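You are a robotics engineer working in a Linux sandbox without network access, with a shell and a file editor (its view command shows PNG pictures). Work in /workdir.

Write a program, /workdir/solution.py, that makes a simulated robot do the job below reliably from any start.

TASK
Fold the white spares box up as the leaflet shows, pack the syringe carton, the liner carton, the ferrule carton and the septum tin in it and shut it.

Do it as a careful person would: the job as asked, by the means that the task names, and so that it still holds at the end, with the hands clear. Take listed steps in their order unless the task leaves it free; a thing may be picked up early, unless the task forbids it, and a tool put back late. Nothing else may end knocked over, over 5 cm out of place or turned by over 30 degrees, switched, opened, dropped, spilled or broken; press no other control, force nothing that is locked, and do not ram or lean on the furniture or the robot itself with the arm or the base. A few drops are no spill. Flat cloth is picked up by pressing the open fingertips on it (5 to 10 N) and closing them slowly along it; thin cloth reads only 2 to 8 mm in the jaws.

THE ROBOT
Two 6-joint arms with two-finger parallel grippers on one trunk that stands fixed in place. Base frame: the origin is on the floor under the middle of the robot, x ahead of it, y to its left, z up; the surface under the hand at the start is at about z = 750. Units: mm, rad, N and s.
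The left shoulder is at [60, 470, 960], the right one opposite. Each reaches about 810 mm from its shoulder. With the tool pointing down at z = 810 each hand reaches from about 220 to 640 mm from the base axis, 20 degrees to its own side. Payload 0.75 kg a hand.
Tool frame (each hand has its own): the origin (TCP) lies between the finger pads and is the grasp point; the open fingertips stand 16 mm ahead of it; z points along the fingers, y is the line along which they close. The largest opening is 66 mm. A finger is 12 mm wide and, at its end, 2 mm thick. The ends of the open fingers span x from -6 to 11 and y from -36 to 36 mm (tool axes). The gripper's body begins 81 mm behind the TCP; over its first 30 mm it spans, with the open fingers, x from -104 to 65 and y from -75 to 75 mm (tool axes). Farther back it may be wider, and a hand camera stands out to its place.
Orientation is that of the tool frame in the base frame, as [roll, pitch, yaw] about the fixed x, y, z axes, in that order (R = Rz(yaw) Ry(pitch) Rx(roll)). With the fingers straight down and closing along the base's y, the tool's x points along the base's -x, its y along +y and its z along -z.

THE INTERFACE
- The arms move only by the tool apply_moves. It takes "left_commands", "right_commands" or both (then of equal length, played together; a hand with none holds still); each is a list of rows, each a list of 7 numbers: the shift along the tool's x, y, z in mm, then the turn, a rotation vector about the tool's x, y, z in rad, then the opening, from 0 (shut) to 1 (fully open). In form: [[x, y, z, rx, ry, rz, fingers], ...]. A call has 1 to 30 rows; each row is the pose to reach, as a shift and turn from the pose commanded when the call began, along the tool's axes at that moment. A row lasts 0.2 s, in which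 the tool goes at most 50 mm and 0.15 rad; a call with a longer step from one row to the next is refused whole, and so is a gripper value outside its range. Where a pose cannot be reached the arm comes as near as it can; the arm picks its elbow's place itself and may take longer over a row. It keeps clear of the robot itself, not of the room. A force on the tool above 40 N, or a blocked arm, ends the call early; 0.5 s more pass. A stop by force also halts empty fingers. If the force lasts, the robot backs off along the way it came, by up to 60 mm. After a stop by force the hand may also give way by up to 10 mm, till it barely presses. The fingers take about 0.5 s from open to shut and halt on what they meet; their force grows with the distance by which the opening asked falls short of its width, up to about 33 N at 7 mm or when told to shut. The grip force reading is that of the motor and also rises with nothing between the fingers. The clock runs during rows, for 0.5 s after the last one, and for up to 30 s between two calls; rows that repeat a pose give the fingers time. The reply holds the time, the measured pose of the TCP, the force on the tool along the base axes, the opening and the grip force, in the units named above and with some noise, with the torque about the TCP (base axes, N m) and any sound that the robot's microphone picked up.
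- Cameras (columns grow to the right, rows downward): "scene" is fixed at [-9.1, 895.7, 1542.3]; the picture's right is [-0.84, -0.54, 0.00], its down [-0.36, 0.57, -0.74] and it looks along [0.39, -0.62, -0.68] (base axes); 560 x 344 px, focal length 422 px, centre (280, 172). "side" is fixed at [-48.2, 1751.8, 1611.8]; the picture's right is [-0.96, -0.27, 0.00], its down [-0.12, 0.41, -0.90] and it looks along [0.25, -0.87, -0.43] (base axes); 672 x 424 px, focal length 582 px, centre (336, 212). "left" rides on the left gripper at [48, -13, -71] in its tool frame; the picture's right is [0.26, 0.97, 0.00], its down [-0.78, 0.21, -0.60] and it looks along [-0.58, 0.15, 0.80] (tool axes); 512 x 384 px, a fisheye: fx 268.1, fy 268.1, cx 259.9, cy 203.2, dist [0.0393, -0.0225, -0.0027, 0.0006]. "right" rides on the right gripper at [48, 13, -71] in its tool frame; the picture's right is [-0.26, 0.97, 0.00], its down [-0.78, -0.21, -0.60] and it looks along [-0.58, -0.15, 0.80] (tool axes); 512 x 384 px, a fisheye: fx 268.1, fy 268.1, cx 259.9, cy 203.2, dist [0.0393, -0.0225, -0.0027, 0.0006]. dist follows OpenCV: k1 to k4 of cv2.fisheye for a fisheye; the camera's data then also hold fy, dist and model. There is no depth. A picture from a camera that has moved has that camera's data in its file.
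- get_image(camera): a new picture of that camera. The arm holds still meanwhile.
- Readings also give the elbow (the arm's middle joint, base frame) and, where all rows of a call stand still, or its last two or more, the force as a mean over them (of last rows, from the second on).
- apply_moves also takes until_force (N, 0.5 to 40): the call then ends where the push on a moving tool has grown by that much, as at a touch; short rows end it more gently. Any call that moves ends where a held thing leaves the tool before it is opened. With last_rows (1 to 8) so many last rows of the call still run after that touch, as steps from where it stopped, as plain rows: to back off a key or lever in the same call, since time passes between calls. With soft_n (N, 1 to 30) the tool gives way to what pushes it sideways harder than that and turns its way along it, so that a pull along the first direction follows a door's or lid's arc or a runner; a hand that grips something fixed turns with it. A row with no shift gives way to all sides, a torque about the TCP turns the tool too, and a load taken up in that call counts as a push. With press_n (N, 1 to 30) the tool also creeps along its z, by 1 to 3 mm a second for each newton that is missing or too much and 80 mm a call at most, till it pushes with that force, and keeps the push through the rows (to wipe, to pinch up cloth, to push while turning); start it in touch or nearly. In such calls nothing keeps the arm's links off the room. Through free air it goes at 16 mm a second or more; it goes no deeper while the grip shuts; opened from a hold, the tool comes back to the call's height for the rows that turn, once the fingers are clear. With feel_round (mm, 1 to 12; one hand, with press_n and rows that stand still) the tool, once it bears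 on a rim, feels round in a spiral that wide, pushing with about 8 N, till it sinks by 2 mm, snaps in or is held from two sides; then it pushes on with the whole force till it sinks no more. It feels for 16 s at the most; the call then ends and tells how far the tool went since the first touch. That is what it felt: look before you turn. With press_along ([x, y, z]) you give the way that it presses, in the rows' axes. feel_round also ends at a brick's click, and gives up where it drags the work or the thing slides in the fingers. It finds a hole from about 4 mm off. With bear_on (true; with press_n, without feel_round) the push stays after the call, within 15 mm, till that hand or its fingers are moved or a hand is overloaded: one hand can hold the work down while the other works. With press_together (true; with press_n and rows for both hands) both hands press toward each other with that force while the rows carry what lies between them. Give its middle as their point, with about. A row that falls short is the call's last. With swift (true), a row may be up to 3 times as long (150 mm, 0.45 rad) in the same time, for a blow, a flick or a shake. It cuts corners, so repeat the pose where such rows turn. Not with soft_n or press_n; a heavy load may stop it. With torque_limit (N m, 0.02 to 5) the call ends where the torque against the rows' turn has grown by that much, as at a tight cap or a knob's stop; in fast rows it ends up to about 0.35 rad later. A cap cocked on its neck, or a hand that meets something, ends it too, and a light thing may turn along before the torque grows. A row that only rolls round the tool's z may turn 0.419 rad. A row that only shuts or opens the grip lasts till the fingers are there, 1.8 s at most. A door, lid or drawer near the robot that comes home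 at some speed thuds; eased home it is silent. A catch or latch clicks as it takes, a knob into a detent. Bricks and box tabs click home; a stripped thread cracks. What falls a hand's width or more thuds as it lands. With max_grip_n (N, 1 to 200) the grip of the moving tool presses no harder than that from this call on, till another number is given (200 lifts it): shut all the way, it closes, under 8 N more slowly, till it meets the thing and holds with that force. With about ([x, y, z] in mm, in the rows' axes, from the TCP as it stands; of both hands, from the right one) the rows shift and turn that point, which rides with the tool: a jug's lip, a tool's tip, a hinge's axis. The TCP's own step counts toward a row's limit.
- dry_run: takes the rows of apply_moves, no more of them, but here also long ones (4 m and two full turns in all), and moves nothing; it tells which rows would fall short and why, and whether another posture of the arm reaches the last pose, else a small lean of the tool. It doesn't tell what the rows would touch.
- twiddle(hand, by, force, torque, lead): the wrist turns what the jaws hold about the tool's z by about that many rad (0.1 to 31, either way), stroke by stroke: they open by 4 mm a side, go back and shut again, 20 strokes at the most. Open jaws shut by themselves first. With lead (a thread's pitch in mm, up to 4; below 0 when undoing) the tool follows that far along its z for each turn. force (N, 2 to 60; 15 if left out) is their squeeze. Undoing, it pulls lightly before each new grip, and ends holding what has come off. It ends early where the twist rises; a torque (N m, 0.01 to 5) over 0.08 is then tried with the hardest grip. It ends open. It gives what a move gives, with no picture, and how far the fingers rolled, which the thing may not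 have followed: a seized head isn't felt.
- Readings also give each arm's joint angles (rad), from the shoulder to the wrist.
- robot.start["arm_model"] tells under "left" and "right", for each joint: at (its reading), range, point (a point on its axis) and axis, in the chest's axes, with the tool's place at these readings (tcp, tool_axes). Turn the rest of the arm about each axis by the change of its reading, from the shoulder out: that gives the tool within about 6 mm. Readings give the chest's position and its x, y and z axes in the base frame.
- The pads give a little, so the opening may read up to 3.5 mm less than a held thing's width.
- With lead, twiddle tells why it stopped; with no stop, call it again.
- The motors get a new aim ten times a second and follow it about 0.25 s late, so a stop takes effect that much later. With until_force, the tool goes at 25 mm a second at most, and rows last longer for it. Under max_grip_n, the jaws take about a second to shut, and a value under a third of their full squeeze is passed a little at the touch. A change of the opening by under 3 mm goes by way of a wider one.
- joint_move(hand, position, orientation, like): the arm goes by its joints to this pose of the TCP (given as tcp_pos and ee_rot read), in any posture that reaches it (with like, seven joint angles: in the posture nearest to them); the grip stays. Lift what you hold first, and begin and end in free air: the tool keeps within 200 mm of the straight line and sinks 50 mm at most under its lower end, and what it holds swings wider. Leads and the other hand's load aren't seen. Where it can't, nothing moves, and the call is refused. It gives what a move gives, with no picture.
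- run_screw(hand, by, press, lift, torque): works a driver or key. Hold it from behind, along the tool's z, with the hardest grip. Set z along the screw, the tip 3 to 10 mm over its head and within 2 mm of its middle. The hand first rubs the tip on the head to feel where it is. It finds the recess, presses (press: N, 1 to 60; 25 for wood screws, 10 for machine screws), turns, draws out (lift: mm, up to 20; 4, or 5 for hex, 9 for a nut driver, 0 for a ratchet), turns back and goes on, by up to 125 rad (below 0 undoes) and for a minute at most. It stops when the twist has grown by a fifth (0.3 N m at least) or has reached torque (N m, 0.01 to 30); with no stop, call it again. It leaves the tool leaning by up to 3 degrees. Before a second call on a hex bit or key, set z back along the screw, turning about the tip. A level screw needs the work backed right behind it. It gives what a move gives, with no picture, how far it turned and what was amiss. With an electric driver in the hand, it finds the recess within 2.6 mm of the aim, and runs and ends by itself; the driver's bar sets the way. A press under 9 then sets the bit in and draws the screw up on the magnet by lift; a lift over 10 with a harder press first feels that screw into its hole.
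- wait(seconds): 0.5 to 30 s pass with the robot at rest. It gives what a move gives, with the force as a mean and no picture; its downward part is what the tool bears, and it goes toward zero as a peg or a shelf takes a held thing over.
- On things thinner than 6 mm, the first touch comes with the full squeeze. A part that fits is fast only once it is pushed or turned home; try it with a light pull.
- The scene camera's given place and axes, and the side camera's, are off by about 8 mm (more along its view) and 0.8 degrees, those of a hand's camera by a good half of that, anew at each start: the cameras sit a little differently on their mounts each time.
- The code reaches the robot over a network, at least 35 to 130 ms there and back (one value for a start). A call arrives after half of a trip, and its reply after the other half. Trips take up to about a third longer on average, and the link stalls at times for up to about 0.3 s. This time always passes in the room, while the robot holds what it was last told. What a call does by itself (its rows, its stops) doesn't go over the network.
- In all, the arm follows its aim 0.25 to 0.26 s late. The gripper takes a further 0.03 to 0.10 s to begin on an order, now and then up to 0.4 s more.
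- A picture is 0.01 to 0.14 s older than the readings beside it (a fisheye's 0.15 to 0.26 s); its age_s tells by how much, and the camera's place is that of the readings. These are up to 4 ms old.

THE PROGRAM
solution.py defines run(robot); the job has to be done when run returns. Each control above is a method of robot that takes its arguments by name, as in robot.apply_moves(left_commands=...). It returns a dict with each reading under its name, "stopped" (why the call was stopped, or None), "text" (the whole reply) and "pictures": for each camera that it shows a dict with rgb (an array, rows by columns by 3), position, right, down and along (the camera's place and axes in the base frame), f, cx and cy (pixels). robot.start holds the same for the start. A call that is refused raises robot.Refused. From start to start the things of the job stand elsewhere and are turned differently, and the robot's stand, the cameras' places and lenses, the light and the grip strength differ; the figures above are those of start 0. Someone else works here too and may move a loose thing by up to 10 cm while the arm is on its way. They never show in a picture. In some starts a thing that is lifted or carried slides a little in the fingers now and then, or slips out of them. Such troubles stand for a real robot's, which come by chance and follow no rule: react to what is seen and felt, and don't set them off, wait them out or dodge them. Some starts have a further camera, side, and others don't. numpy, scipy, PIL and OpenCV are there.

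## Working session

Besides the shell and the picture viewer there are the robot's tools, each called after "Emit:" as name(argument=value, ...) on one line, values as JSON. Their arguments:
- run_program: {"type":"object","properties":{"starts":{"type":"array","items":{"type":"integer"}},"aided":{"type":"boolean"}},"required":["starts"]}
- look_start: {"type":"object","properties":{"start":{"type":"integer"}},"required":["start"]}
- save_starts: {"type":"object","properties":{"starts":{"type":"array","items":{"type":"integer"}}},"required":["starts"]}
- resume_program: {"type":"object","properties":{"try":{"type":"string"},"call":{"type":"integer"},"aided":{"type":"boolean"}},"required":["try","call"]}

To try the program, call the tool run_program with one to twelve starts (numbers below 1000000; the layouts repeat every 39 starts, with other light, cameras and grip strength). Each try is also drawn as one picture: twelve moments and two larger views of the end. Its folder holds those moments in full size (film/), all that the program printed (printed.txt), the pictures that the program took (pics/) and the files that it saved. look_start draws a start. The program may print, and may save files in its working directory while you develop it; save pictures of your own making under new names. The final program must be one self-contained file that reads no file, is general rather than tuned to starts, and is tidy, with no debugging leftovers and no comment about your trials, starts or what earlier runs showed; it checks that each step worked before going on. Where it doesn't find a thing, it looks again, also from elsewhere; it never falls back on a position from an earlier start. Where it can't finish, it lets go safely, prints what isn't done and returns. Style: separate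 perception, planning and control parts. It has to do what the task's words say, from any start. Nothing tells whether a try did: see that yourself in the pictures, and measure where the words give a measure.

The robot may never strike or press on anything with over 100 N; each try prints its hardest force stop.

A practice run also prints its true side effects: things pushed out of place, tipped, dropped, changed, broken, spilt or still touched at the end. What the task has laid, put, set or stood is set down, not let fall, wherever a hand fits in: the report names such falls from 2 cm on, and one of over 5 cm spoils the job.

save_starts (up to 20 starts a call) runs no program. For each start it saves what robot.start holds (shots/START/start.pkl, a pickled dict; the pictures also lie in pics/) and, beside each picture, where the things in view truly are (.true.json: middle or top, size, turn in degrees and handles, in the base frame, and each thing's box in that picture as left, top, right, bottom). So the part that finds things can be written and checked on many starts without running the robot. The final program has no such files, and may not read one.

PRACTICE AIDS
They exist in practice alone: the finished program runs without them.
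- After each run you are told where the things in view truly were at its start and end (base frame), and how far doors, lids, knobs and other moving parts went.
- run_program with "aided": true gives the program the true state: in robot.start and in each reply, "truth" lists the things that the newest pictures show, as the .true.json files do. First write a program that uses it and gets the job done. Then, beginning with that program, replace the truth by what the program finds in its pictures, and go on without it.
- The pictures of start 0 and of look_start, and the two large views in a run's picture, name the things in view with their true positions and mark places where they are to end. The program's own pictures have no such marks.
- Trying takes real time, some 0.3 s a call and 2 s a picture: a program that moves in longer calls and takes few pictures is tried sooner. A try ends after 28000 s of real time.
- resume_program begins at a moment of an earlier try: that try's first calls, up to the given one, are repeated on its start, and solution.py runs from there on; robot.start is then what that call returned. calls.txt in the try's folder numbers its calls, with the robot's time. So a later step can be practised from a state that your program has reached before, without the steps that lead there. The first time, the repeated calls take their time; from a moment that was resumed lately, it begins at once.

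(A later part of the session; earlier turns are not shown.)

View /workdir/v/a.png

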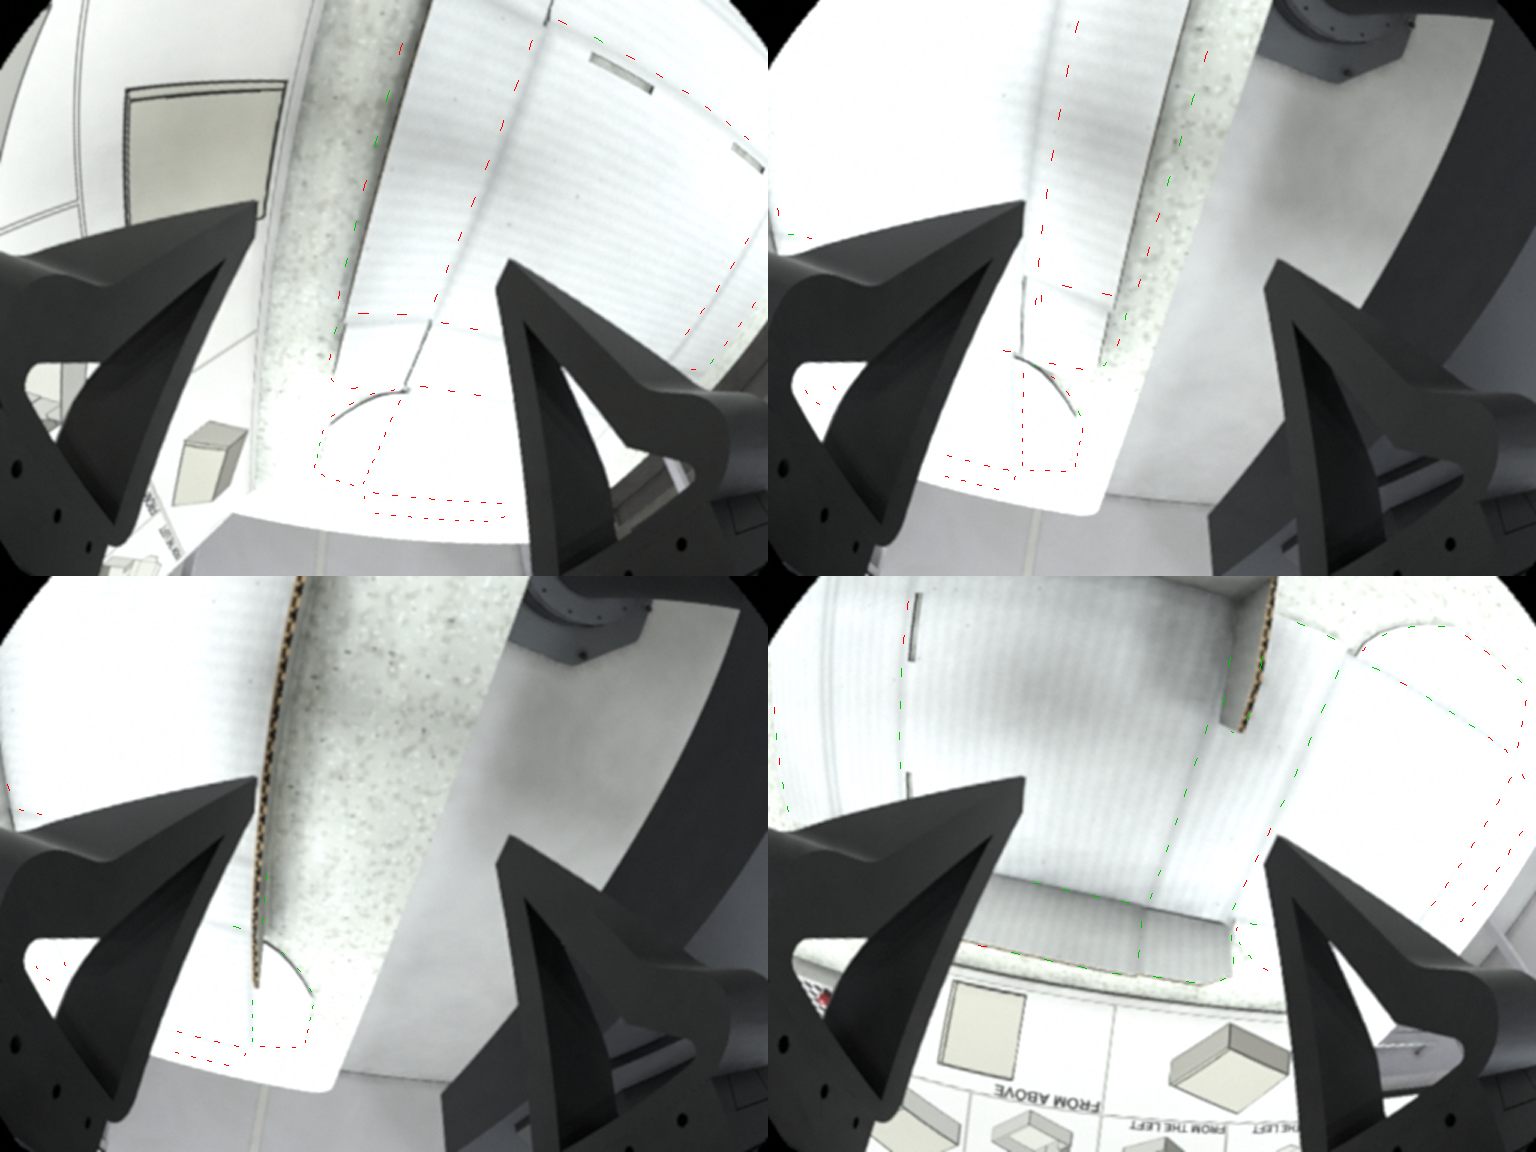

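```bash
cd /workdir; wc -l new/*.py; cat new/a_geom.py new/b_kin.py new/c_model.py
```

```text
  145 new/a_geom.py
   79 new/b_kin.py
   77 new/c_model.py
  448 new/d_see.py
   81 new/e_bench.py
  220 new/f_plan.py
  208 new/g_arm.py
  192 new/h_work.py
  266 new/i_fold.py
   10 new/y_job.py
   83 new/z_dev.py
 1809 total
import itertools
import re

import numpy as np
import cv2
from scipy import ndimage
from scipy.optimize import least_squares
from scipy.spatial.transform import Rotation


class Trouble(Exception):
    """A step that cannot go on as planned."""


# =====================================================================================
# Geometry: poses are 4 x 4 matrices, lengths are in mm, angles in degrees unless noted
# =====================================================================================

X, Y, Z = np.eye(3)


def vec(*v):
    return np.array(v, float)


def unit(v):
    v = np.asarray(v, float)
    return v / np.linalg.norm(v)


def sin(deg):
    return np.sin(np.radians(deg))


def cos(deg):
    return np.cos(np.radians(deg))


def rot(axis, deg):
    return Rotation.from_rotvec(unit(axis) * np.radians(deg)).as_matrix()


def pose(R=None, p=(0, 0, 0)):
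    T = np.eye(4)
    if R is not None:
        T[:3, :3] = R
    T[:3, 3] = p
    return T


def inv(T):
    return pose(T[:3, :3].T, -T[:3, :3].T @ T[:3, 3])


def apply(T, pts):
    return np.asarray(pts, float) @ T[:3, :3].T + T[:3, 3]


def turn_about(point, axis, deg):
    R = rot(axis, deg)
    return pose(R, np.asarray(point, float) - R @ point)


def to_six(T):
    """Shift (mm) and rotation vector (rad) of a pose."""
    return np.r_[T[:3, 3], Rotation.from_matrix(T[:3, :3]).as_rotvec()]


def from_six(v):
    return pose(Rotation.from_rotvec(v[3:6]).as_matrix(), v[:3])


def blend(A, B, t):
    """The pose that lies the share t of the way from A to B."""
    return A @ from_six(t * to_six(inv(A) @ B))


def flat_pose(x, y, z, yaw):
    return pose(rot(Z, yaw), (x, y, z))


def yaw_of(T):
    return np.degrees(np.arctan2(T[1, 0], T[0, 0]))


def wrap(deg, period=360.0):
    return (deg + period / 2) % period - period / 2


class View:
    """A picture with its lens and the pose of its camera (axes: right, down, along)."""

    def __init__(self, picture):
        self.rgb = np.asarray(picture["rgb"])
        self.height, self.width = self.rgb.shape[:2]
        axes = np.c_[picture["right"], picture["down"], picture["along"]]
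        self.T = pose(Rotation.from_matrix(axes).as_matrix(), picture["position"])
        self.f = vec(picture["f"], picture.get("fy", picture["f"]))
        self.c = vec(picture["cx"], picture["cy"])
        self.fisheye = picture.get("model") == "fisheye"
        self.dist = np.asarray(picture.get("dist", np.zeros(5)), float)

    def _radius(self, theta):
        t2, k = theta * theta, self.dist
        return theta * (1 + t2 * (k[0] + t2 * (k[1] + t2 * (k[2] + t2 * k[3]))))

    def pixels(self, pts):
        """Pixels of points given in the camera's frame."""
        pts = np.asarray(pts, float)
        if self.fisheye:
            r = np.hypot(pts[..., 0], pts[..., 1]) + 1e-9
            theta = np.arctan2(r, pts[..., 2])
            scale = np.where(theta < 1.35, self._radius(theta), 10.0) / r
            return pts[..., :2] * scale[..., None] * self.f + self.c
        xy = pts[..., :2] / np.maximum(pts[..., 2:], 1e-3)
        return xy * self.f + self.c

    def project(self, pts, T=None):
        return self.pixels(apply(inv(self.T if T is None else T), pts))

    def rays(self, px):
        """Unit rays of pixels in the camera's frame."""
        xy = (np.asarray(px, float) - self.c) / self.f
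        if self.fisheye:
            r = np.linalg.norm(xy, axis=-1) + 1e-9
            table = np.linspace(0, 1.35, 400)
            theta = np.interp(r, self._radius(table), table)
            return np.concatenate([xy * (np.sin(theta) / r)[..., None], np.cos(theta)[..., None]], -1)
        d = np.concatenate([xy, np.ones(xy.shape[:-1] + (1,))], -1)
        return d / np.linalg.norm(d, axis=-1, keepdims=True)

    def on_level(self, px, z, T=None):
        """Points at height z that the pixels look at."""
        T = self.T if T is None else T
        d = self.rays(px) @ T[:3, :3].T
        return T[:3, 3] + d * ((z - T[2, 3]) / np.minimum(d[..., 2], -1e-3))[..., None]

    def sample(self, image, px):
        px = np.asarray(px, np.float32)
        flat = px.reshape(-1, 2)
        n = len(flat)
        grid = np.zeros((-(-n // 1024) * 1024, 2), np.float32)
        grid[:n] = flat
        out = cv2.remap(image, grid.reshape(-1, 1024, 2), None, cv2.INTER_LINEAR)
        return out.reshape((-1,) + image.shape[2:])[:n].reshape(px.shape[:-1] + image.shape[2:])


# =====================================================================================
# Kinematics of one arm
# =====================================================================================

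UPPER_ARM, ELBOW_OFFSET, FOREARM, WRIST_TO_TCP = 300.0, 60.0, 300.0, 199.8
TIP = 16.0          # the fingertips' place along the tool's z
FULL_OPENING = 66.0


def _ry(a):
    c, s = np.cos(a), np.sin(a)
    return np.array([[c, 0, s], [0, 1, 0], [-s, 0, c]])


def _rz(a):
    c, s = np.cos(a), np.sin(a)
    return np.array([[c, -s, 0], [s, c, 0], [0, 0, 1]])


class Chain:
    """Six joints (rad): waist, shoulder, elbow, forearm roll, wrist pitch, wrist roll."""

    USED = [0, 1, 3, 4, 5, 6]

    def __init__(self, start, side):
        model = start["arm_model"][side]
        self.shoulder = np.add(start["chest position"], model["point"][1])
        self.limits = np.array(model["range"])[self.USED]
        mirror = np.sign(model["axis"][0][2])
        self.sign = vec(mirror, 1, 1, mirror, 1, mirror)

    def frames(self, q):
        """Elbow, wrist and the turn of every link."""
        a = q * self.sign
        R0 = _rz(a[0])
        R1 = R0 @ _ry(a[1])
        R2 = R1 @ _ry(a[2])
        R3 = R2 @ _rz(a[3])
        R4 = R3 @ _ry(a[4])
        elbow = self.shoulder + R1 @ vec(ELBOW_OFFSET, 0, UPPER_ARM)
        return elbow, elbow + FOREARM * R2[:, 2], (R0, R1, R2, R3, R4, R4 @ _rz(a[5]))

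    def forward(self, q):
        _, wrist, turns = self.frames(q)
        return pose(turns[5], wrist + WRIST_TO_TCP * turns[5][:, 2])

    def jacobian(self, q, point):
        """Speed of a point of the hand (3 rows) and of its turn (3 rows) for each joint."""
        elbow, wrist, turns = self.frames(q)
        axes = np.array([R[:, k] for R, k in zip(turns, (2, 1, 1, 2, 1, 2))]) * self.sign[:, None]
        pivots = np.array([self.shoulder, self.shoulder, elbow, wrist, wrist, wrist])
        return np.vstack([np.cross(axes, point - pivots).T, axes.T])

    def inverse(self, T, near):
        """The joints for a pose, in the posture nearest to the given one; None out of reach."""
        w = T[:3, 3] - WRIST_TO_TCP * T[:3, 2] - self.shoulder
        heading, r = np.arctan2(w[1], w[0]), np.hypot(w[0], w[1])
        upper, d = np.hypot(UPPER_ARM, ELBOW_OFFSET), np.linalg.norm(w)
        if d > upper + FOREARM - 1:
            return None
        skew = np.arctan2(ELBOW_OFFSET, UPPER_ARM)
        shoulder = np.arctan2(r, w[2]) - np.arccos((upper**2 + d * d - FOREARM**2) / (2 * upper * d)) - skew
        elbow = np.arccos((d * d - upper**2 - FOREARM**2) / (2 * upper * FOREARM)) + skew
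        M = (_rz(heading) @ _ry(shoulder + elbow)).T @ T[:3, :3]
        options = []
        for s in (1, -1):
            a = vec(heading, shoulder, elbow, np.arctan2(s * M[1, 2], s * M[0, 2]),
                    s * np.arccos(np.clip(M[2, 2], -1, 1)), np.arctan2(s * M[2, 1], -s * M[2, 0]))
            q = a * self.sign
            options.append(near + (q - near + np.pi) % (2 * np.pi) - np.pi)
        return min(options, key=lambda q: np.abs(q - near).sum())

    def margin(self, q):
        """How far (rad) the joints keep from their limits."""
        if q is None:
            return -1.0
        return float(np.min(np.minimum(q - self.limits[:, 0], self.limits[:, 1] - q)))


# =====================================================================================
# The box: panels of the blank in the floor's frame (x to its right, y to its back, z up)
# =====================================================================================

TABLE_Z = 750.0
CARD = 2.9          # thickness of the card


class Panel:
    def __init__(self, parent, outline, hinge=None, outward=None):
        """The outline is convex; the hinge is a point of the crease, outward leads away from it."""
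        self.parent = parent
        self.outline = np.array(outline, float)
        if cv2.contourArea(self.outline.astype(np.float32), True) < 0:
            self.outline = self.outline[::-1]
        sides = np.roll(self.outline, -1, 0) - self.outline
        self.normals = np.c_[sides[:, 1], -sides[:, 0]] / np.linalg.norm(sides, axis=1)[:, None]
        self.offsets = (self.normals * self.outline).sum(1)
        if parent:
            self.hinge, self.outward = vec(*hinge, CARD / 2), vec(*outward, 0)
            self.axis = np.cross(self.outward, Z)
            self.length = float((self.outline @ outward).max() - np.dot(hinge, outward))

    def outside(self, xy):
        """How far points of the panel's plane lie beyond its outline."""
        return (xy @ self.normals.T - self.offsets).max(-1)


def _blank():
    def across(*half):
        return list(half) + [(-x, y) for x, y in reversed(half)]

    panels = {"floor": Panel(None, across((91.5, -81.5), (91.5, 81.5))),
              "front": Panel("floor", across((92.5, -134.7), (92.5, -81.5)), (0, -81.5), (0, -1)),
              "top": Panel("front", across((89, -141.5), (89, -134.7)), (0, -134.7), (0, -1)),
              "inner": Panel("top", across((85.5, -191.3), (88.5, -141.5)), (0, -141.5), (0, -1)),
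              "back": Panel("floor", across((92, 81.5), (92, 135)), (0, 81.5), (0, 1)),
              "lid": Panel("back", across((87.5, 135), (87.5, 288)), (0, 135), (0, 1)),
              "flap": Panel("lid", across((83.5, 288), (71.5, 333.5)), (0, 288), (0, 1))}
    ear = [(95, 78), (142.5, 78), (142, 121.5), (133, 137.7), (95, 137.7)]
    wing = [(87.5, 142.3), (101, 146.7), (112, 156.7), (124, 173.3), (132.5, 191.7), (132.5, 265.7), (87.5, 282)]
    for s, tag in ((-1, "l"), (1, "r")):
        side = [(s * x, y) for x, y in ((91.5, -78), (144.7, -78), (144.7, 78), (91.5, 78))]
        panels["side_" + tag] = Panel("floor", side, (s * 91.5, 0), (s, 0))
        for e, end in ((-1, "f"), (1, "b")):
            panels["ear_" + tag + end] = Panel("side_" + tag, [(s * x, e * y) for x, y in ear], (s * 118, e * 78), (0, e))
        panels["wing_" + tag] = Panel("lid", [(s * x, y) for x, y in wing], (s * 87.5, 212), (s, 0))
    return panels


PANELS = _blank()
NAMES = list(PANELS)
HINGES = NAMES[1:]


def carried_by(hinge, name):
    while name and name != hinge:
        name = PANELS[name].parent
    return name == hinge


def panel_poses(floor, angles):
    """Pose of every panel's flat coordinates, from the floor's pose and the folds' angles."""
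    poses = {"floor": floor}
    for name in HINGES:
        p = PANELS[name]
        poses[name] = poses[p.parent] @ turn_about(p.hinge, p.axis, angles.get(name, 0.0))
    return poses


def finger_corners(opening, side):
    """Corners of the last 30 mm of a finger in the tool's frame; side is the sign of its y."""
    half = opening / 2
    return np.array([(x, side * (half + y), TIP) for x in (-2.2, 7.45) for y in (0, 2.4)]
                    + [(x, side * (half + y), TIP - 30) for x in (-12.75, 13.75) for y in (2.85, 14.6)])
```

```bash
cd /workdir; cat new/d_see.py new/e_bench.py
```

```text
# =====================================================================================
# Perception: one Gaussian belief over the arms' errors, the box's place and its folds
# =====================================================================================

class Belief:
    def __init__(self):
        self.x, self.P, self.at = np.zeros(0), np.zeros((0, 0)), {}

    def add(self, name, sigma):
        n, k = len(self.x), len(sigma)
        self.at[name] = np.arange(n, n + k)
        self.x = np.r_[self.x, np.zeros(k)]
        self.P = np.pad(self.P, (0, k))
        self.reset(name, 0.0, sigma)

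    def reset(self, name, mean, sigma):
        i = self.at[name]
        self.x[i] = mean
        self.P[i, :] = self.P[:, i] = 0
        self.P[i, i] = np.square(sigma)

    def loosen(self, name, sigma):
        i = self.at[name]
        self.P[i, i] += np.square(sigma)

    def __getitem__(self, name):
        return self.x[self.at[name]]

    def sigma(self, name):
        return np.sqrt(np.diag(self.P)[self.at[name]])

    def solve(self, x, J, residual, noise, reach):
        """A robust step from x: the new mean, its covariance and the measurements' weights."""
        prior = np.linalg.inv(self.P)
        new, weight = x, np.ones(len(residual))
        for _ in range(6):
            w = weight / noise**2
            H = prior + J.T @ (J * w[:, None])
            new = x + np.linalg.solve(H, J.T @ (w * residual) - prior @ (x - self.x))
            weight = 1 / (1 + ((residual - J @ (new - x)) / reach)**2)**2
        P = np.linalg.inv(H)
        return new, (P + P.T) / 2, weight


class HandEye:
    """How a hand and its camera truly lie, given the readings: joint offsets, sag and mount."""

    def __init__(self, belief, chain, side):
        self.belief, self.chain, self.side = belief, chain, side
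        s = 1 if side == "left" else -1
        axes = [[s * 0.2568, -0.7751, -0.5773], [0.9665, s * 0.206, s * 0.1532], [0, -0.5973, 0.802]]
        self.mount = pose(Rotation.from_matrix(axes).as_matrix(), (48.1, -s * 12.85, -71.1))
        belief.add(side + " joints", [0.01, 0.012, 0.012, 0.04, 0.04, 0.04, 0.002, 0.003])
        belief.add(side + " base", [3, 3, 1.5])
        belief.add(side + " mount", [2.2, 2.2, 5, 0.005, 0.005, 0.005])

    def loads(self, q):
        """Gravity's torque (N m) on the shoulder and the elbow."""
        elbow, wrist, turns = self.chain.frames(q)
        ahead = turns[0][:, 0]
        hand = wrist + 70 * turns[5][:, 2]
        outer = 7.4 * (elbow + wrist) / 2 + 6.9 * hand
        about_elbow = (outer - 14.3 * elbow) @ ahead
        about_shoulder = about_elbow + 18.2 * (elbow - self.chain.shoulder) @ ahead
        return vec(about_shoulder, about_elbow) / 1000

    def _terms(self, q):
        """The joints' errors for each unknown."""
        terms = np.eye(6, 8)
        terms[1, 6], terms[2, 7] = self.loads(q) - (6.0, 2.6)
        return terms

    def tool(self, q, x=None):
        """The tool's true pose at the read joints q."""
        x, at = self.belief.x if x is None else x, self.belief.at
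        return pose(None, x[at[self.side + " base"]]) @ self.chain.forward(q + self._terms(q) @ x[at[self.side + " joints"]])

    def joints(self, T, near):
        """The joints that are read when the tool truly has the pose T; None out of reach."""
        q = self.chain.inverse(pose(None, -self.belief[self.side + " base"]) @ T, near)
        return None if q is None else q - self._terms(q) @ self.belief[self.side + " joints"]

    def camera(self, q, x):
        """The poses of the tool and its camera at the read joints q."""
        at = self.belief.at
        tool = self.tool(q, x) @ from_six(x[at["play"]])
        return tool, tool @ self.mount @ from_six(x[at[self.side + " mount"]])

    def twists(self, q, x):
        """For each block of unknowns the camera's twists about the base's origin."""
        tool, camera = self.camera(q, x)
        return {self.side + " joints": self.chain.jacobian(q, np.zeros(3)) @ self._terms(q),
                self.side + " base": np.eye(6, 3), "play": own_twists(tool), self.side + " mount": own_twists(camera)}


def own_twists(T):
    """Twists about the base's origin of shifts along and turns about a frame's own axes."""
    R, p = T[:3, :3], T[:3, 3]
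    return np.block([[R, np.cross(p, R.T).T], [np.zeros((3, 3)), R]])


class Marks:
    """Short pieces of the creases, slots and cut edges of the blank."""

    def __init__(self, piece=19.0):
        rows = []
        for k, (name, p) in enumerate(PANELS.items()):
            joined = [c for c in PANELS.values() if c.parent == name] + ([p] if p.parent else [])
            for a, b, n in zip(p.outline, np.roll(p.outline, -1, 0), p.normals):
                crease = next((c for c in joined if max(abs((e - c.hinge[:2]) @ c.outward[:2]) for e in (a, b)) < 0.1), None)
                length = np.linalg.norm(b - a)
                if (crease is None or crease is p) and length > 12:
                    cuts = np.linspace(2 / length, 1 - 2 / length, max(1, round(length / piece)) + 1)
                    rows += [(k, crease is p, *(a + (b - a) * s), *(a + (b - a) * t), *n) for s, t in zip(cuts, cuts[1:])]
        rows = np.array(rows, float)
        self.panel, self.crease = rows[:, 0].astype(int), rows[:, 1] > 0
        self.a, self.b, self.normal = (np.c_[rows[:, i:i + 2], np.zeros(len(rows))] for i in (2, 4, 6))
        self.parent = np.array([NAMES.index(PANELS[NAMES[k]].parent or "floor") for k in self.panel])
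        self.carried = np.array([[carried_by(h, NAMES[k]) for h in HINGES] for k in self.panel])

    def seen_from(self, poses, eye):
        """Ends of every piece as it shows from a point, the width of its dark line (0: a plain edge)
        and whether the other panels leave it in sight."""
        stack = np.array([poses[n] for n in NAMES])
        R, origin = stack[self.panel, :3, :3], stack[self.panel, :3, 3]
        a, b, out = (np.einsum("nij,nj->ni", R, v) for v in (self.a + Z * CARD / 2, self.b + Z * CARD / 2, self.normal))
        a, b = a + origin, b + origin
        to_eye = eye - (a + b) / 2
        to_eye /= np.linalg.norm(to_eye, axis=1)[:, None]
        own, other = R[:, :, 2], stack[self.parent, :3, 2]
        faces, other_faces, cut_faces = ((v * to_eye).sum(1) for v in (own, other, out))
        inside = self.crease & (faces > 0) & (other_faces > 0)
        outside = self.crease & (faces <= 0) & (other_faces <= 0)
        dark_cut = ~self.crease & (cut_faces > 0.35)
        middle = (own + other) / np.maximum(1 + (own * other).sum(1), 0.5)[:, None]
        rim = np.cross(b - a, to_eye)
        rim *= (np.sign((rim * out).sum(1)) / np.linalg.norm(rim, axis=1))[:, None]
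        shift = np.where(self.crease[:, None], rim, own * np.sign(faces)[:, None])
        shift[inside], shift[outside], shift[dark_cut] = middle[inside], -0.8 * middle[outside], 0
        a, b = a + shift * CARD / 2, b + shift * CARD / 2
        width = np.where(inside, 5.0, np.where(dark_cut, CARD * cut_faces, 0.0))
        grazing = (np.abs(faces) < 0.12) | (outside & ((own * other).sum(1) > 0.9))
        return a, b, width, ~(hidden(a, eye, poses) | hidden(b, eye, poses) | grazing)


def hidden(points, eye, poses, margin=1.5):
    """Which points have a panel between them and the eye."""
    covered = np.zeros(len(points), bool)
    distance = np.linalg.norm(points - eye, axis=1)
    for name, panel in PANELS.items():
        back = inv(poses[name] @ pose(None, Z * CARD / 2))
        p, e = apply(back, points), apply(back, eye)
        share = p[:, 2] / (p[:, 2] - e[2] + 1e-9)
        hit = p + share[:, None] * (e - p)
        covered |= (share * distance > 3) & (share < 1) & (np.abs(p[:, 2]) > 0.4) & (panel.outside(hit[:, :2]) < margin)
    return covered


class EdgeImage:
    """Responses of a picture to dark lines and plain edges, across given pieces of line."""

    STEP = 0.5

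    def __init__(self, view):
        self.view = view
        rgb = view.rgb.astype(np.float32)
        self.log = np.log(rgb + 8)
        bright = np.percentile(rgb.max(2), 85)
        dark = ndimage.binary_opening(rgb.max(2) < 0.36 * bright, iterations=3)
        clear = ~ndimage.binary_dilation(dark, iterations=4)
        clear[:3], clear[-3:], clear[:, :3], clear[:, -3:] = False, False, False, False
        self.clear = clear.astype(np.float32)

    def respond(self, line, normal, width, reach):
        """line: pixels along each piece. Gives the offsets and the response at each of them."""
        pad = 20
        offsets = np.arange(-np.ceil(reach / self.STEP) - pad, np.ceil(reach / self.STEP) + pad + 1) * self.STEP
        px = line[:, :, None, :] + offsets[None, None, :, None] * normal[:, None, None, :]
        strips = self.view.sample(self.log, px)
        profile = 0.5 * (strips.mean(1) + np.median(strips, 1))
        grey = profile.mean(2)
        tint = profile - grey[..., None]
        response = np.zeros(grey.shape)
        scale = np.where(width > 0, np.clip(np.round(0.8 * width) / 2, 1.0, 4.0), 0.0)
        for s in np.unique(scale):
            k, sigma = scale == s, max(s, 1.0) / self.STEP
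            if s > 0:
                response[k] = 2.5 * sigma**2 * ndimage.gaussian_filter1d(grey[k], sigma, 1, order=2)
            else:
                slope, hue = (ndimage.gaussian_filter1d(v[k], sigma, 1, order=1) for v in (grey, tint))
                response[k] = 2.0 * sigma * np.sqrt(slope**2 + 4 * (hue**2).sum(2))
        response *= self.view.sample(self.clear, px).min(1) > 0.99
        return offsets[pad:-pad], response[:, pad:-pad]

    def by_direction(self, count=12):
        """For lines of each direction, how much more than usual the picture shows one near each pixel."""
        grey = cv2.GaussianBlur(self.log.mean(2), (0, 0), 1.2)
        gx, gy = (cv2.Sobel(grey, -1, *order) / 8 for order in ((1, 0), (0, 1)))
        maps = []
        for angle in np.arange(count) * 180 / count:
            stroke = np.zeros((15, 15), np.float32)
            cv2.line(stroke, *[(round(7 + s * cos(angle)), round(7 + s * sin(angle))) for s in (-7, 7)], 1.0)
            across, along = np.float32(cos(angle)) * gy - np.float32(sin(angle)) * gx, np.float32(cos(angle)) * gx + np.float32(sin(angle)) * gy
            line = np.abs(cv2.filter2D(across, -1, stroke / stroke.sum())) - cv2.filter2D(np.abs(along), -1, stroke / stroke.sum())
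            line = cv2.GaussianBlur(cv2.dilate(np.sqrt(np.clip(line / 0.02, 0, 1)) * self.clear, np.ones((5, 5))), (0, 0), 1.5)
            maps.append((line - line[self.clear > 0].mean() - 0.1) * self.clear)
        return np.array(maps)


def best_peaks(offsets, response, spread, floor):
    """For each row the likeliest peak, given how far from zero it may lie: offset and height."""
    left, here, right = response[:, :-2], response[:, 1:-1], response[:, 2:]
    peak = (here > left) & (here >= right) & (here > floor) & (left > 0) & (right > 0)
    score = peak * np.sqrt(np.clip(here, 0, 8 * floor)) * np.exp(-0.5 * (offsets[1:-1] / spread[:, None])**2)
    rows, k = np.arange(len(score)), score.argmax(1)
    a, b, c = left[rows, k], here[rows, k], right[rows, k]
    fine = 0.5 * (a - c) / np.minimum(a - 2 * b + c, -1e-9)
    found = score[rows, k] > 0.01 * np.sqrt(floor)
    return np.where(found, offsets[k + 1] + fine * (offsets[1] - offsets[0]), 0.0), b * found


class Tracker:
    """Fits the jointed model of the box and the fingers' outline to the hand cameras' pictures."""

    PLAY = [0.3, 0.3, 0.3, 0.002, 0.002, 0.002]

    def __init__(self, chains):
        self.belief = Belief()
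        self.eyes = {side: HandEye(self.belief, chain, side) for side, chain in chains.items()}
        self.belief.add("play", self.PLAY)
        self.belief.add("box", [1, 1, 1, 1, 1, 1])
        self.belief.add("folds", np.full(len(HINGES), 1e-3))
        self.marks = Marks()
        self.quality = (0.0, 0.0)

    # ---- state

    def floor(self, x=None):
        b = (self.belief.x if x is None else x)[self.belief.at["box"]]
        return pose(_rz(b[5]), b[:3] + Z * TABLE_Z) @ from_six(vec(0, 0, 0, b[3], b[4], 0))

    def angles(self, x=None):
        return dict(zip(HINGES, np.degrees((self.belief.x if x is None else x)[self.belief.at["folds"]])))

    def poses(self, x=None):
        return panel_poses(self.floor(x), self.angles(x))

    def place_box(self, x, y, yaw, mm, deg):
        self.belief.reset("box", [x, y, 0, 0, 0, np.radians(yaw)], [mm, mm, 0.7, 1e-3, 1e-3, np.radians(deg)])

    def box_may_move(self, mm, deg):
        self.belief.loosen("box", [mm, mm, 0, 0, 0, np.radians(deg)])
        self.belief.loosen("folds", np.where(np.abs(self.belief["folds"]) > 0.1, np.radians(deg / 2), 0.0))

    def camera(self, view, side, near):
        """The true pose of the hand camera that took a picture."""
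        return self.eyes[side].camera(self._joints(view, side, near), self.belief.x)[1]

    def expect(self, hinge, angle, spread):
        i = self.belief.at["folds"][HINGES.index(hinge)]
        self.belief.x[i] = np.radians(angle)
        self.belief.P[i, :] = self.belief.P[:, i] = 0
        self.belief.P[i, i] = np.radians(spread)**2

    # ---- measurements

    def _joints(self, view, side, near):
        eye = self.eyes[side]
        return eye.chain.inverse(view.T @ inv(eye.mount), near)

    def _slopes(self, view, camera, points, normal):
        """Change of each point's pixel, along its normal, for a twist of the point (n x 6)."""
        base = view.project(points, camera)
        g = np.stack([((view.project(points + 0.01 * e, camera) - base) * normal).sum(1) for e in (X, Y, Z)], 1) / 0.01
        return np.c_[g, np.cross(points, g)]

    def _predict(self, view, side, q, x):
        """The pieces in sight: pixels along them, normals, dark widths, pixels per mm and the Jacobian."""
        eye, at, m = self.eyes[side], self.belief.at, self.marks
        camera, poses = eye.camera(q, x)[1], self.poses(x)
        a, b, width, visible = m.seen_from(poses, camera[:3, 3])
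        line = view.project(a[:, None] + (b - a)[:, None] * np.linspace(0.03, 0.97, 9)[None, :, None], camera)
        along = line[:, -1] - line[:, 0]
        length = np.linalg.norm(along, axis=1) + 1e-9
        normal = np.c_[-along[:, 1], along[:, 0]] / length[:, None]
        centre = line[:, 4]
        visible &= (length > 6) & (line.min((1, 2)) > 0) & (centre[:, 0] < view.width) & (centre[:, 1] < view.height)
        slopes = self._slopes(view, camera, (a + b) / 2, normal)
        zoom = np.linalg.norm(slopes[:, :3], axis=1)
        apart = centre[None] - centre[:, None]
        across, lengthwise = (np.abs((apart * v[:, None]).sum(2)) for v in (normal, along / length[:, None]))
        rival = (np.abs(normal @ normal.T) > 0.95) & (lengthwise < 0.55 * length[:, None]) & visible[None]
        rival &= across < np.maximum(3.5, 1.6 * width * zoom)[:, None]
        np.fill_diagonal(rival, False)
        visible &= ~rival.any(1)
        J = np.zeros((len(a), len(x)))
        for block, twists in eye.twists(q, x).items():
            J[:, at[block]] = -slopes @ twists
        box = own_twists(poses["floor"])
        box[:3, :3] = np.eye(3)
        J[:, at["box"]] = slopes @ box
        for k, name in enumerate(HINGES):
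            axis, point = poses[name][:3, :3] @ PANELS[name].axis, apply(poses[name], PANELS[name].hinge)
            J[:, at["folds"][k]] = m.carried[:, k] * (slopes @ np.r_[np.cross(point, axis), axis])
        k = np.flatnonzero(visible)
        return line[k], normal[k], width[k] * zoom[k], zoom[k], J[k]

    def _fit(self, image, side, q):
        """Fits the belief to a picture; gives a score and the share of the expected edges that were found."""
        belief, view = self.belief, image.view
        x, P = belief.x.copy(), belief.P
        for doubt in (1, 0.6, 0.35, 0.2, 0.1, 0.04, 0):
            line, normal, width, zoom, J = self._predict(view, side, q, x)
            clear = view.sample(image.clear, line).min(1) > 0.99 if len(line) else np.zeros(0, bool)
            if clear.sum() < 8:
                return 0.0, 0.0
            noise = np.hypot(np.where(width > 0, 0.5, 0.7), 0.45 * zoom)
            before, now = (np.sqrt(((J @ C) * J).sum(1)) for C in (belief.P, P))
            spread = np.minimum(np.sqrt((doubt * before)**2 + now**2 + noise**2), 20)
            offsets, response = image.respond(line, normal, width, 3 * spread.max())
            offset, height = best_peaks(offsets, response, 1.3 * spread, 0.018)
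            ok = clear & (height > 0)
            reach = 2.5 * np.hypot(noise, 0.4 * doubt * before)
            trust = noise * np.sqrt(1 + 0.03 / np.maximum(height, 1e-3)) * (1 + 2 * doubt)
            x, P, weight = belief.solve(x, J[ok], offset[ok], trust[ok], reach[ok])
        belief.x, belief.P = x, P
        evidence = (weight * np.sqrt(np.minimum(height[ok] / 0.08, 1))).sum()
        return evidence - 0.4 * clear.sum(), (weight > 0.5).sum() / clear.sum()

    def _search(self, image, side, q, count=6):
        """The likeliest places (x, y, yaw) of a box that has been pushed away, with its folds as they were."""
        view, camera = image.view, self.eyes[side].camera(q, self.belief.x)[1]
        floor, angles, strength = self.floor(), self.angles(), image.by_direction()
        steps = np.arange(-130, 131, 5.0)
        shifts = np.dstack(np.meshgrid(steps, steps, indexing="ij") + (np.zeros((len(steps),) * 2),))
        turns, scores = np.arange(-30, 31, 3.0), []
        for turn in turns:
            poses = panel_poses(turn_about(floor[:3, 3], Z, turn) @ floor, angles)
            a, b, _, visible = self.marks.seen_from(poses, camera[:3, 3])
            a, b = (view.project(e[visible, None, None] + shifts, camera) for e in (a, b))
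            d, middle = b - a, np.round((a + b) / 2).astype(int)
            direction = np.round(np.arctan2(d[..., 1], d[..., 0]) / np.pi * len(strength)).astype(int) % len(strength)
            scores.append(strength[direction, middle[..., 1].clip(0, view.height - 1), middle[..., 0].clip(0, view.width - 1)].sum(0))
        scores = np.array(scores)
        peaks = np.argwhere(scores == ndimage.maximum_filter(scores, 3))
        peaks = peaks[np.argsort(-scores[tuple(peaks.T)])[:count]]
        return [(*(floor[:2, 3] + shifts[i, j, :2]), yaw_of(floor) + turns[k]) for k, i, j in peaks]

    def see_box(self, view, side, near, guesses=({},)):
        """Takes in one picture of the box, trying each guess of some folds' angles, and other places of the box
        if none fits well. Tells whether the box was found; if not, the belief stays as it was."""
        belief = self.belief
        belief.reset("play", 0.0, self.PLAY)
        image, q, before = EdgeImage(view), self._joints(view, side, near), (belief.x, belief.P)

        def attempt(guess, place=None):
            belief.x, belief.P = before[0].copy(), before[1].copy()
            for hinge, angle in guess.items():
                self.expect(hinge, angle, 5.0)
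            if place:
                self.place_box(*place, 3.0, 1.5)
            return (*self._fit(image, side, q), guess, belief.x, belief.P)

        def best_of(fits):
            return max(fits, key=lambda fit: fit[0])

        best = best_of(attempt(guess) for guess in guesses)
        if best[1] < 0.8:
            belief.x, belief.P = before[0].copy(), before[1].copy()
            for hinge, angle in guesses[0].items():
                self.expect(hinge, angle, 5.0)
            belief.x = best_of(attempt(guesses[0], place) for place in self._search(image, side, q))[3]
            place = (*self.floor()[:2, 3], yaw_of(self.floor()))
            best = best_of([best] + [attempt(guess, place) for guess in guesses])
        self.quality = best[:2]
        found = best[1] >= 0.62 and best[0] > 2
        belief.x, belief.P = best[3:] if found else before
        return found

    def see_fingers(self, view, side, opening):
        """Finds how the camera sits on its mount from the outline of the open fingers."""
        belief, eye = self.belief, self.eyes[side]
        at = belief.at[side + " mount"]
        grey = view.rgb.astype(np.float32).mean(2)
        x, P, good = belief.x.copy(), belief.P, 0
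        for spread in (9, 5, 2.5, 1.2, 0.8):
            camera = eye.mount @ from_six(x[at])
            ends, centres = [], []
            for s in (-1, 1):
                corners = finger_corners(opening, s)
                seen = apply(inv(camera), corners)
                hull = cv2.convexHull((seen[:, :2] / seen[:, 2:]).astype(np.float32), returnPoints=False).ravel()
                for i, j in zip(hull, np.roll(hull, 1)):
                    if abs(i - j) == 4 or (abs(i - j) == 2 and max(i, j) < 4):
                        for t in np.linspace(0.1, 0.9, 6) if abs(i - j) == 4 else (0.3, 0.5, 0.7):
                            ends.append([corners[i] + (corners[j] - corners[i]) * (t + d) for d in (-0.03, 0, 0.03)])
                            centres.append(corners.mean(0))
            ends = np.array(ends)
            line = view.project(ends, camera)
            normal = (line[:, 2] - line[:, 0]) @ [[0, 1], [-1, 0]]
            normal *= (np.sign(((line[:, 1] - view.project(centres, camera)) * normal).sum(1))
                       / np.linalg.norm(normal, axis=1))[:, None]
            offsets = np.arange(-3 * spread - 3, 3 * spread + 3.1, 0.25)
            profile = view.sample(grey, line[:, :, None] + offsets[None, None, :, None] * normal[:, None, None]).mean(1)
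            response = ndimage.gaussian_filter1d(profile, 3, 1, order=1) * (np.roll(profile, 10, 1) < 75)
            offset, height = best_peaks(offsets, response, np.full(len(line), 1.5 * spread), 3.0)
            ok = height > 0
            J = np.zeros((len(line), len(x)))
            J[:, at] = -self._slopes(view, camera, ends[:, 1], normal) @ own_twists(camera)
            x, P, weight = belief.solve(x, J[ok], offset[ok], np.full(ok.sum(), 0.3 + 0.1 * spread), 1.2 * spread)
            good = (weight > 0.6).sum() / len(line)
        if good > 0.7:
            belief.x, belief.P = x, P
        return good > 0.7

    def find_blank(self, view, side, near):
        """Searches a picture for the creases of the flat blank; gives how clearly they stand out."""
        camera = self.camera(view, side, near)
        cell, corner = 2.0, vec(0, -300)
        grid = np.stack(np.meshgrid(np.arange(420), np.arange(580), indexing="ij"), -1) * cell + corner
        px = view.project(np.dstack([grid, np.full(grid.shape[:2], TABLE_Z + CARD)]), camera)
        image = EdgeImage(view)
        grey, clear = view.sample(image.log.mean(2), px), view.sample(image.clear, px) > 0.99
        rough = ndimage.uniform_filter(np.abs(grey - ndimage.gaussian_filter(grey, 3)), 11)
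        best = (-np.inf,)
        pieces = [(a[:2], b[:2]) for a, b, c in zip(self.marks.a, self.marks.b, self.marks.crease) if c]
        for yaw in np.arange(-45, 60, 1.5):
            turn = rot(Z, yaw)[:2, :2]
            level = cv2.getRotationMatrix2D((290, 210), -yaw, 1.0)
            score = 0
            g, ok = (cv2.warpAffine(v.astype(np.float32), level, (580, 420), borderValue=0) for v in (grey, clear & (rough < 0.06)))
            for axis in (0, 1):
                sigma = [5.0, 5.0]
                sigma[axis] = 1.5
                ridge = np.clip(ndimage.gaussian_filter(g, sigma, order=[2 * (axis == 0), 2 * (axis == 1)]), -0.006, 0.006)
                ridge = ndimage.maximum_filter1d(ridge * ndimage.minimum_filter(ok > 0.99, 7), 3, axis)
                template = np.zeros((151, 341), np.float32)
                for a, b in pieces:
                    if abs(a[axis] - b[axis]) < 1:
                        cv2.line(template, *[tuple(np.round(e[::-1] / cell + (170, 75)).astype(int)) for e in (a, b)], 1.0)
                score = score + cv2.filter2D(ridge.astype(np.float32), -1, template, borderType=cv2.BORDER_CONSTANT)
            i, j = np.unravel_index(score.argmax(), score.shape)
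            place = corner + cell * (vec(210, 290) + turn @ (vec(i, j) - (210, 290)))
            best = max(best, (float(score[i, j]), *place, yaw))
        self.place_box(*best[1:], 4.0, 1.5)
        return best[0]


# =====================================================================================
# Perception of the bench: its near edge, the tray and the things to pack
# =====================================================================================

TRAY_SIZE, TRAY_FLOOR = (260.0, 190.0), 4.0


class Patch:
    """An upright block on the bench: middle, turn of its long side, and length, width and height."""

    def __init__(self, middle, yaw, size, base=0.0):
        self.middle, self.yaw, self.size, self.base = vec(*middle[:2]), yaw, vec(*size), base

    @property
    def pose(self):
        return flat_pose(*self.middle, TABLE_Z + self.base, self.yaw)

    def corners(self):
        return apply(self.pose, [(a * self.size[0] / 2, b * self.size[1] / 2, 0) for a in (-1, 1) for b in (-1, 1)])

    def beyond(self, points):
        """How far points lie beyond each of the four sides."""
        local = apply(inv(self.pose), points)[:, :2]
        return np.c_[local, -local] - np.tile(self.size[:2], 2) / 2

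    def gap(self, other):
        """The distance between two outlines; below zero where they overlap."""
        return max(self.beyond(other.corners()).min(0).max(), other.beyond(self.corners()).min(0).max())

    def holds(self, other, margin=0.0):
        return self.beyond(other.corners()).max() <= -margin


class Shot:
    """A hand camera's picture with the camera's true pose."""

    def __init__(self, view, camera):
        self.view, self.camera = view, camera

    def from_above(self, image, xs, ys, height=0.0):
        """The picture as it lies on a level, one row for each x; zero where that is out of sight."""
        grid = np.dstack([*np.meshgrid(xs, ys, indexing="ij"), np.full((len(xs), len(ys)), TABLE_Z + height)])
        return self.view.sample(image.astype(np.float32), self.view.project(grid, self.camera))

    def brightness(self):
        """Brightness as a share of the bench's."""
        grey = self.view.rgb.astype(np.float32).mean(2)
        return grey / np.percentile(grey, 85)


def find_bench_edge(shot, y):
    """The x of the bench's near edge: the last straight step from dark to bright. None if there is none."""
    xs = np.arange(110, 400, 2.0)
    level = shot.from_above(shot.brightness(), xs, y + np.arange(-220, 220, 4.0))
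    step = np.where((level[8:] > 0.5) & (level[:-8] > 0), np.log((level[8:] + 0.02) / (level[:-8] + 0.02)), np.nan)
    seen = np.isfinite(step).sum(1) > 25
    rise = np.array([np.nanpercentile(row, 40) if ok else 0.0 for row, ok in zip(step, seen)])
    strong = np.flatnonzero(rise > 0.12)
    if not len(strong):
        return None
    last = strong[strong > strong[-1] - 10]
    return float(np.average(xs[last + 4], weights=rise[last]))


def find_tray(shots):
    """The dark tray, as the best fit of its outline to pictures from several places; None if none fits."""
    cell = 4.0
    xs, ys = np.arange(100, 780, cell), np.arange(-480, 400, cell)
    level = np.max([shot.from_above(shot.brightness(), xs, ys, 8.0) for shot in shots], 0)
    dark = (np.where(level < 0.45, 1.0, -1.0) * (level > 0)).astype(np.float32)
    u, v = np.meshgrid(*[np.arange(-46, 47) * cell] * 2, indexing="ij")
    best = (-np.inf,)
    for yaw in np.arange(0, 180, 2.0):
        out = np.maximum(np.abs(u * cos(yaw) + v * sin(yaw)) - TRAY_SIZE[0] / 2, np.abs(v * cos(yaw) - u * sin(yaw)) - TRAY_SIZE[1] / 2)
        rim = (-np.sign(out) * (np.abs(out) < 16)).astype(np.float32)
        score = cv2.filter2D(dark, -1, rim / np.abs(rim).sum(), borderType=cv2.BORDER_CONSTANT)
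        i, j = np.unravel_index(score.argmax(), score.shape)
        best = max(best, (float(score[i, j]), xs[i], ys[j], yaw))
    return Patch(best[1:3], best[3], (*TRAY_SIZE, 12.0)) if best[0] > 0.45 else None
```

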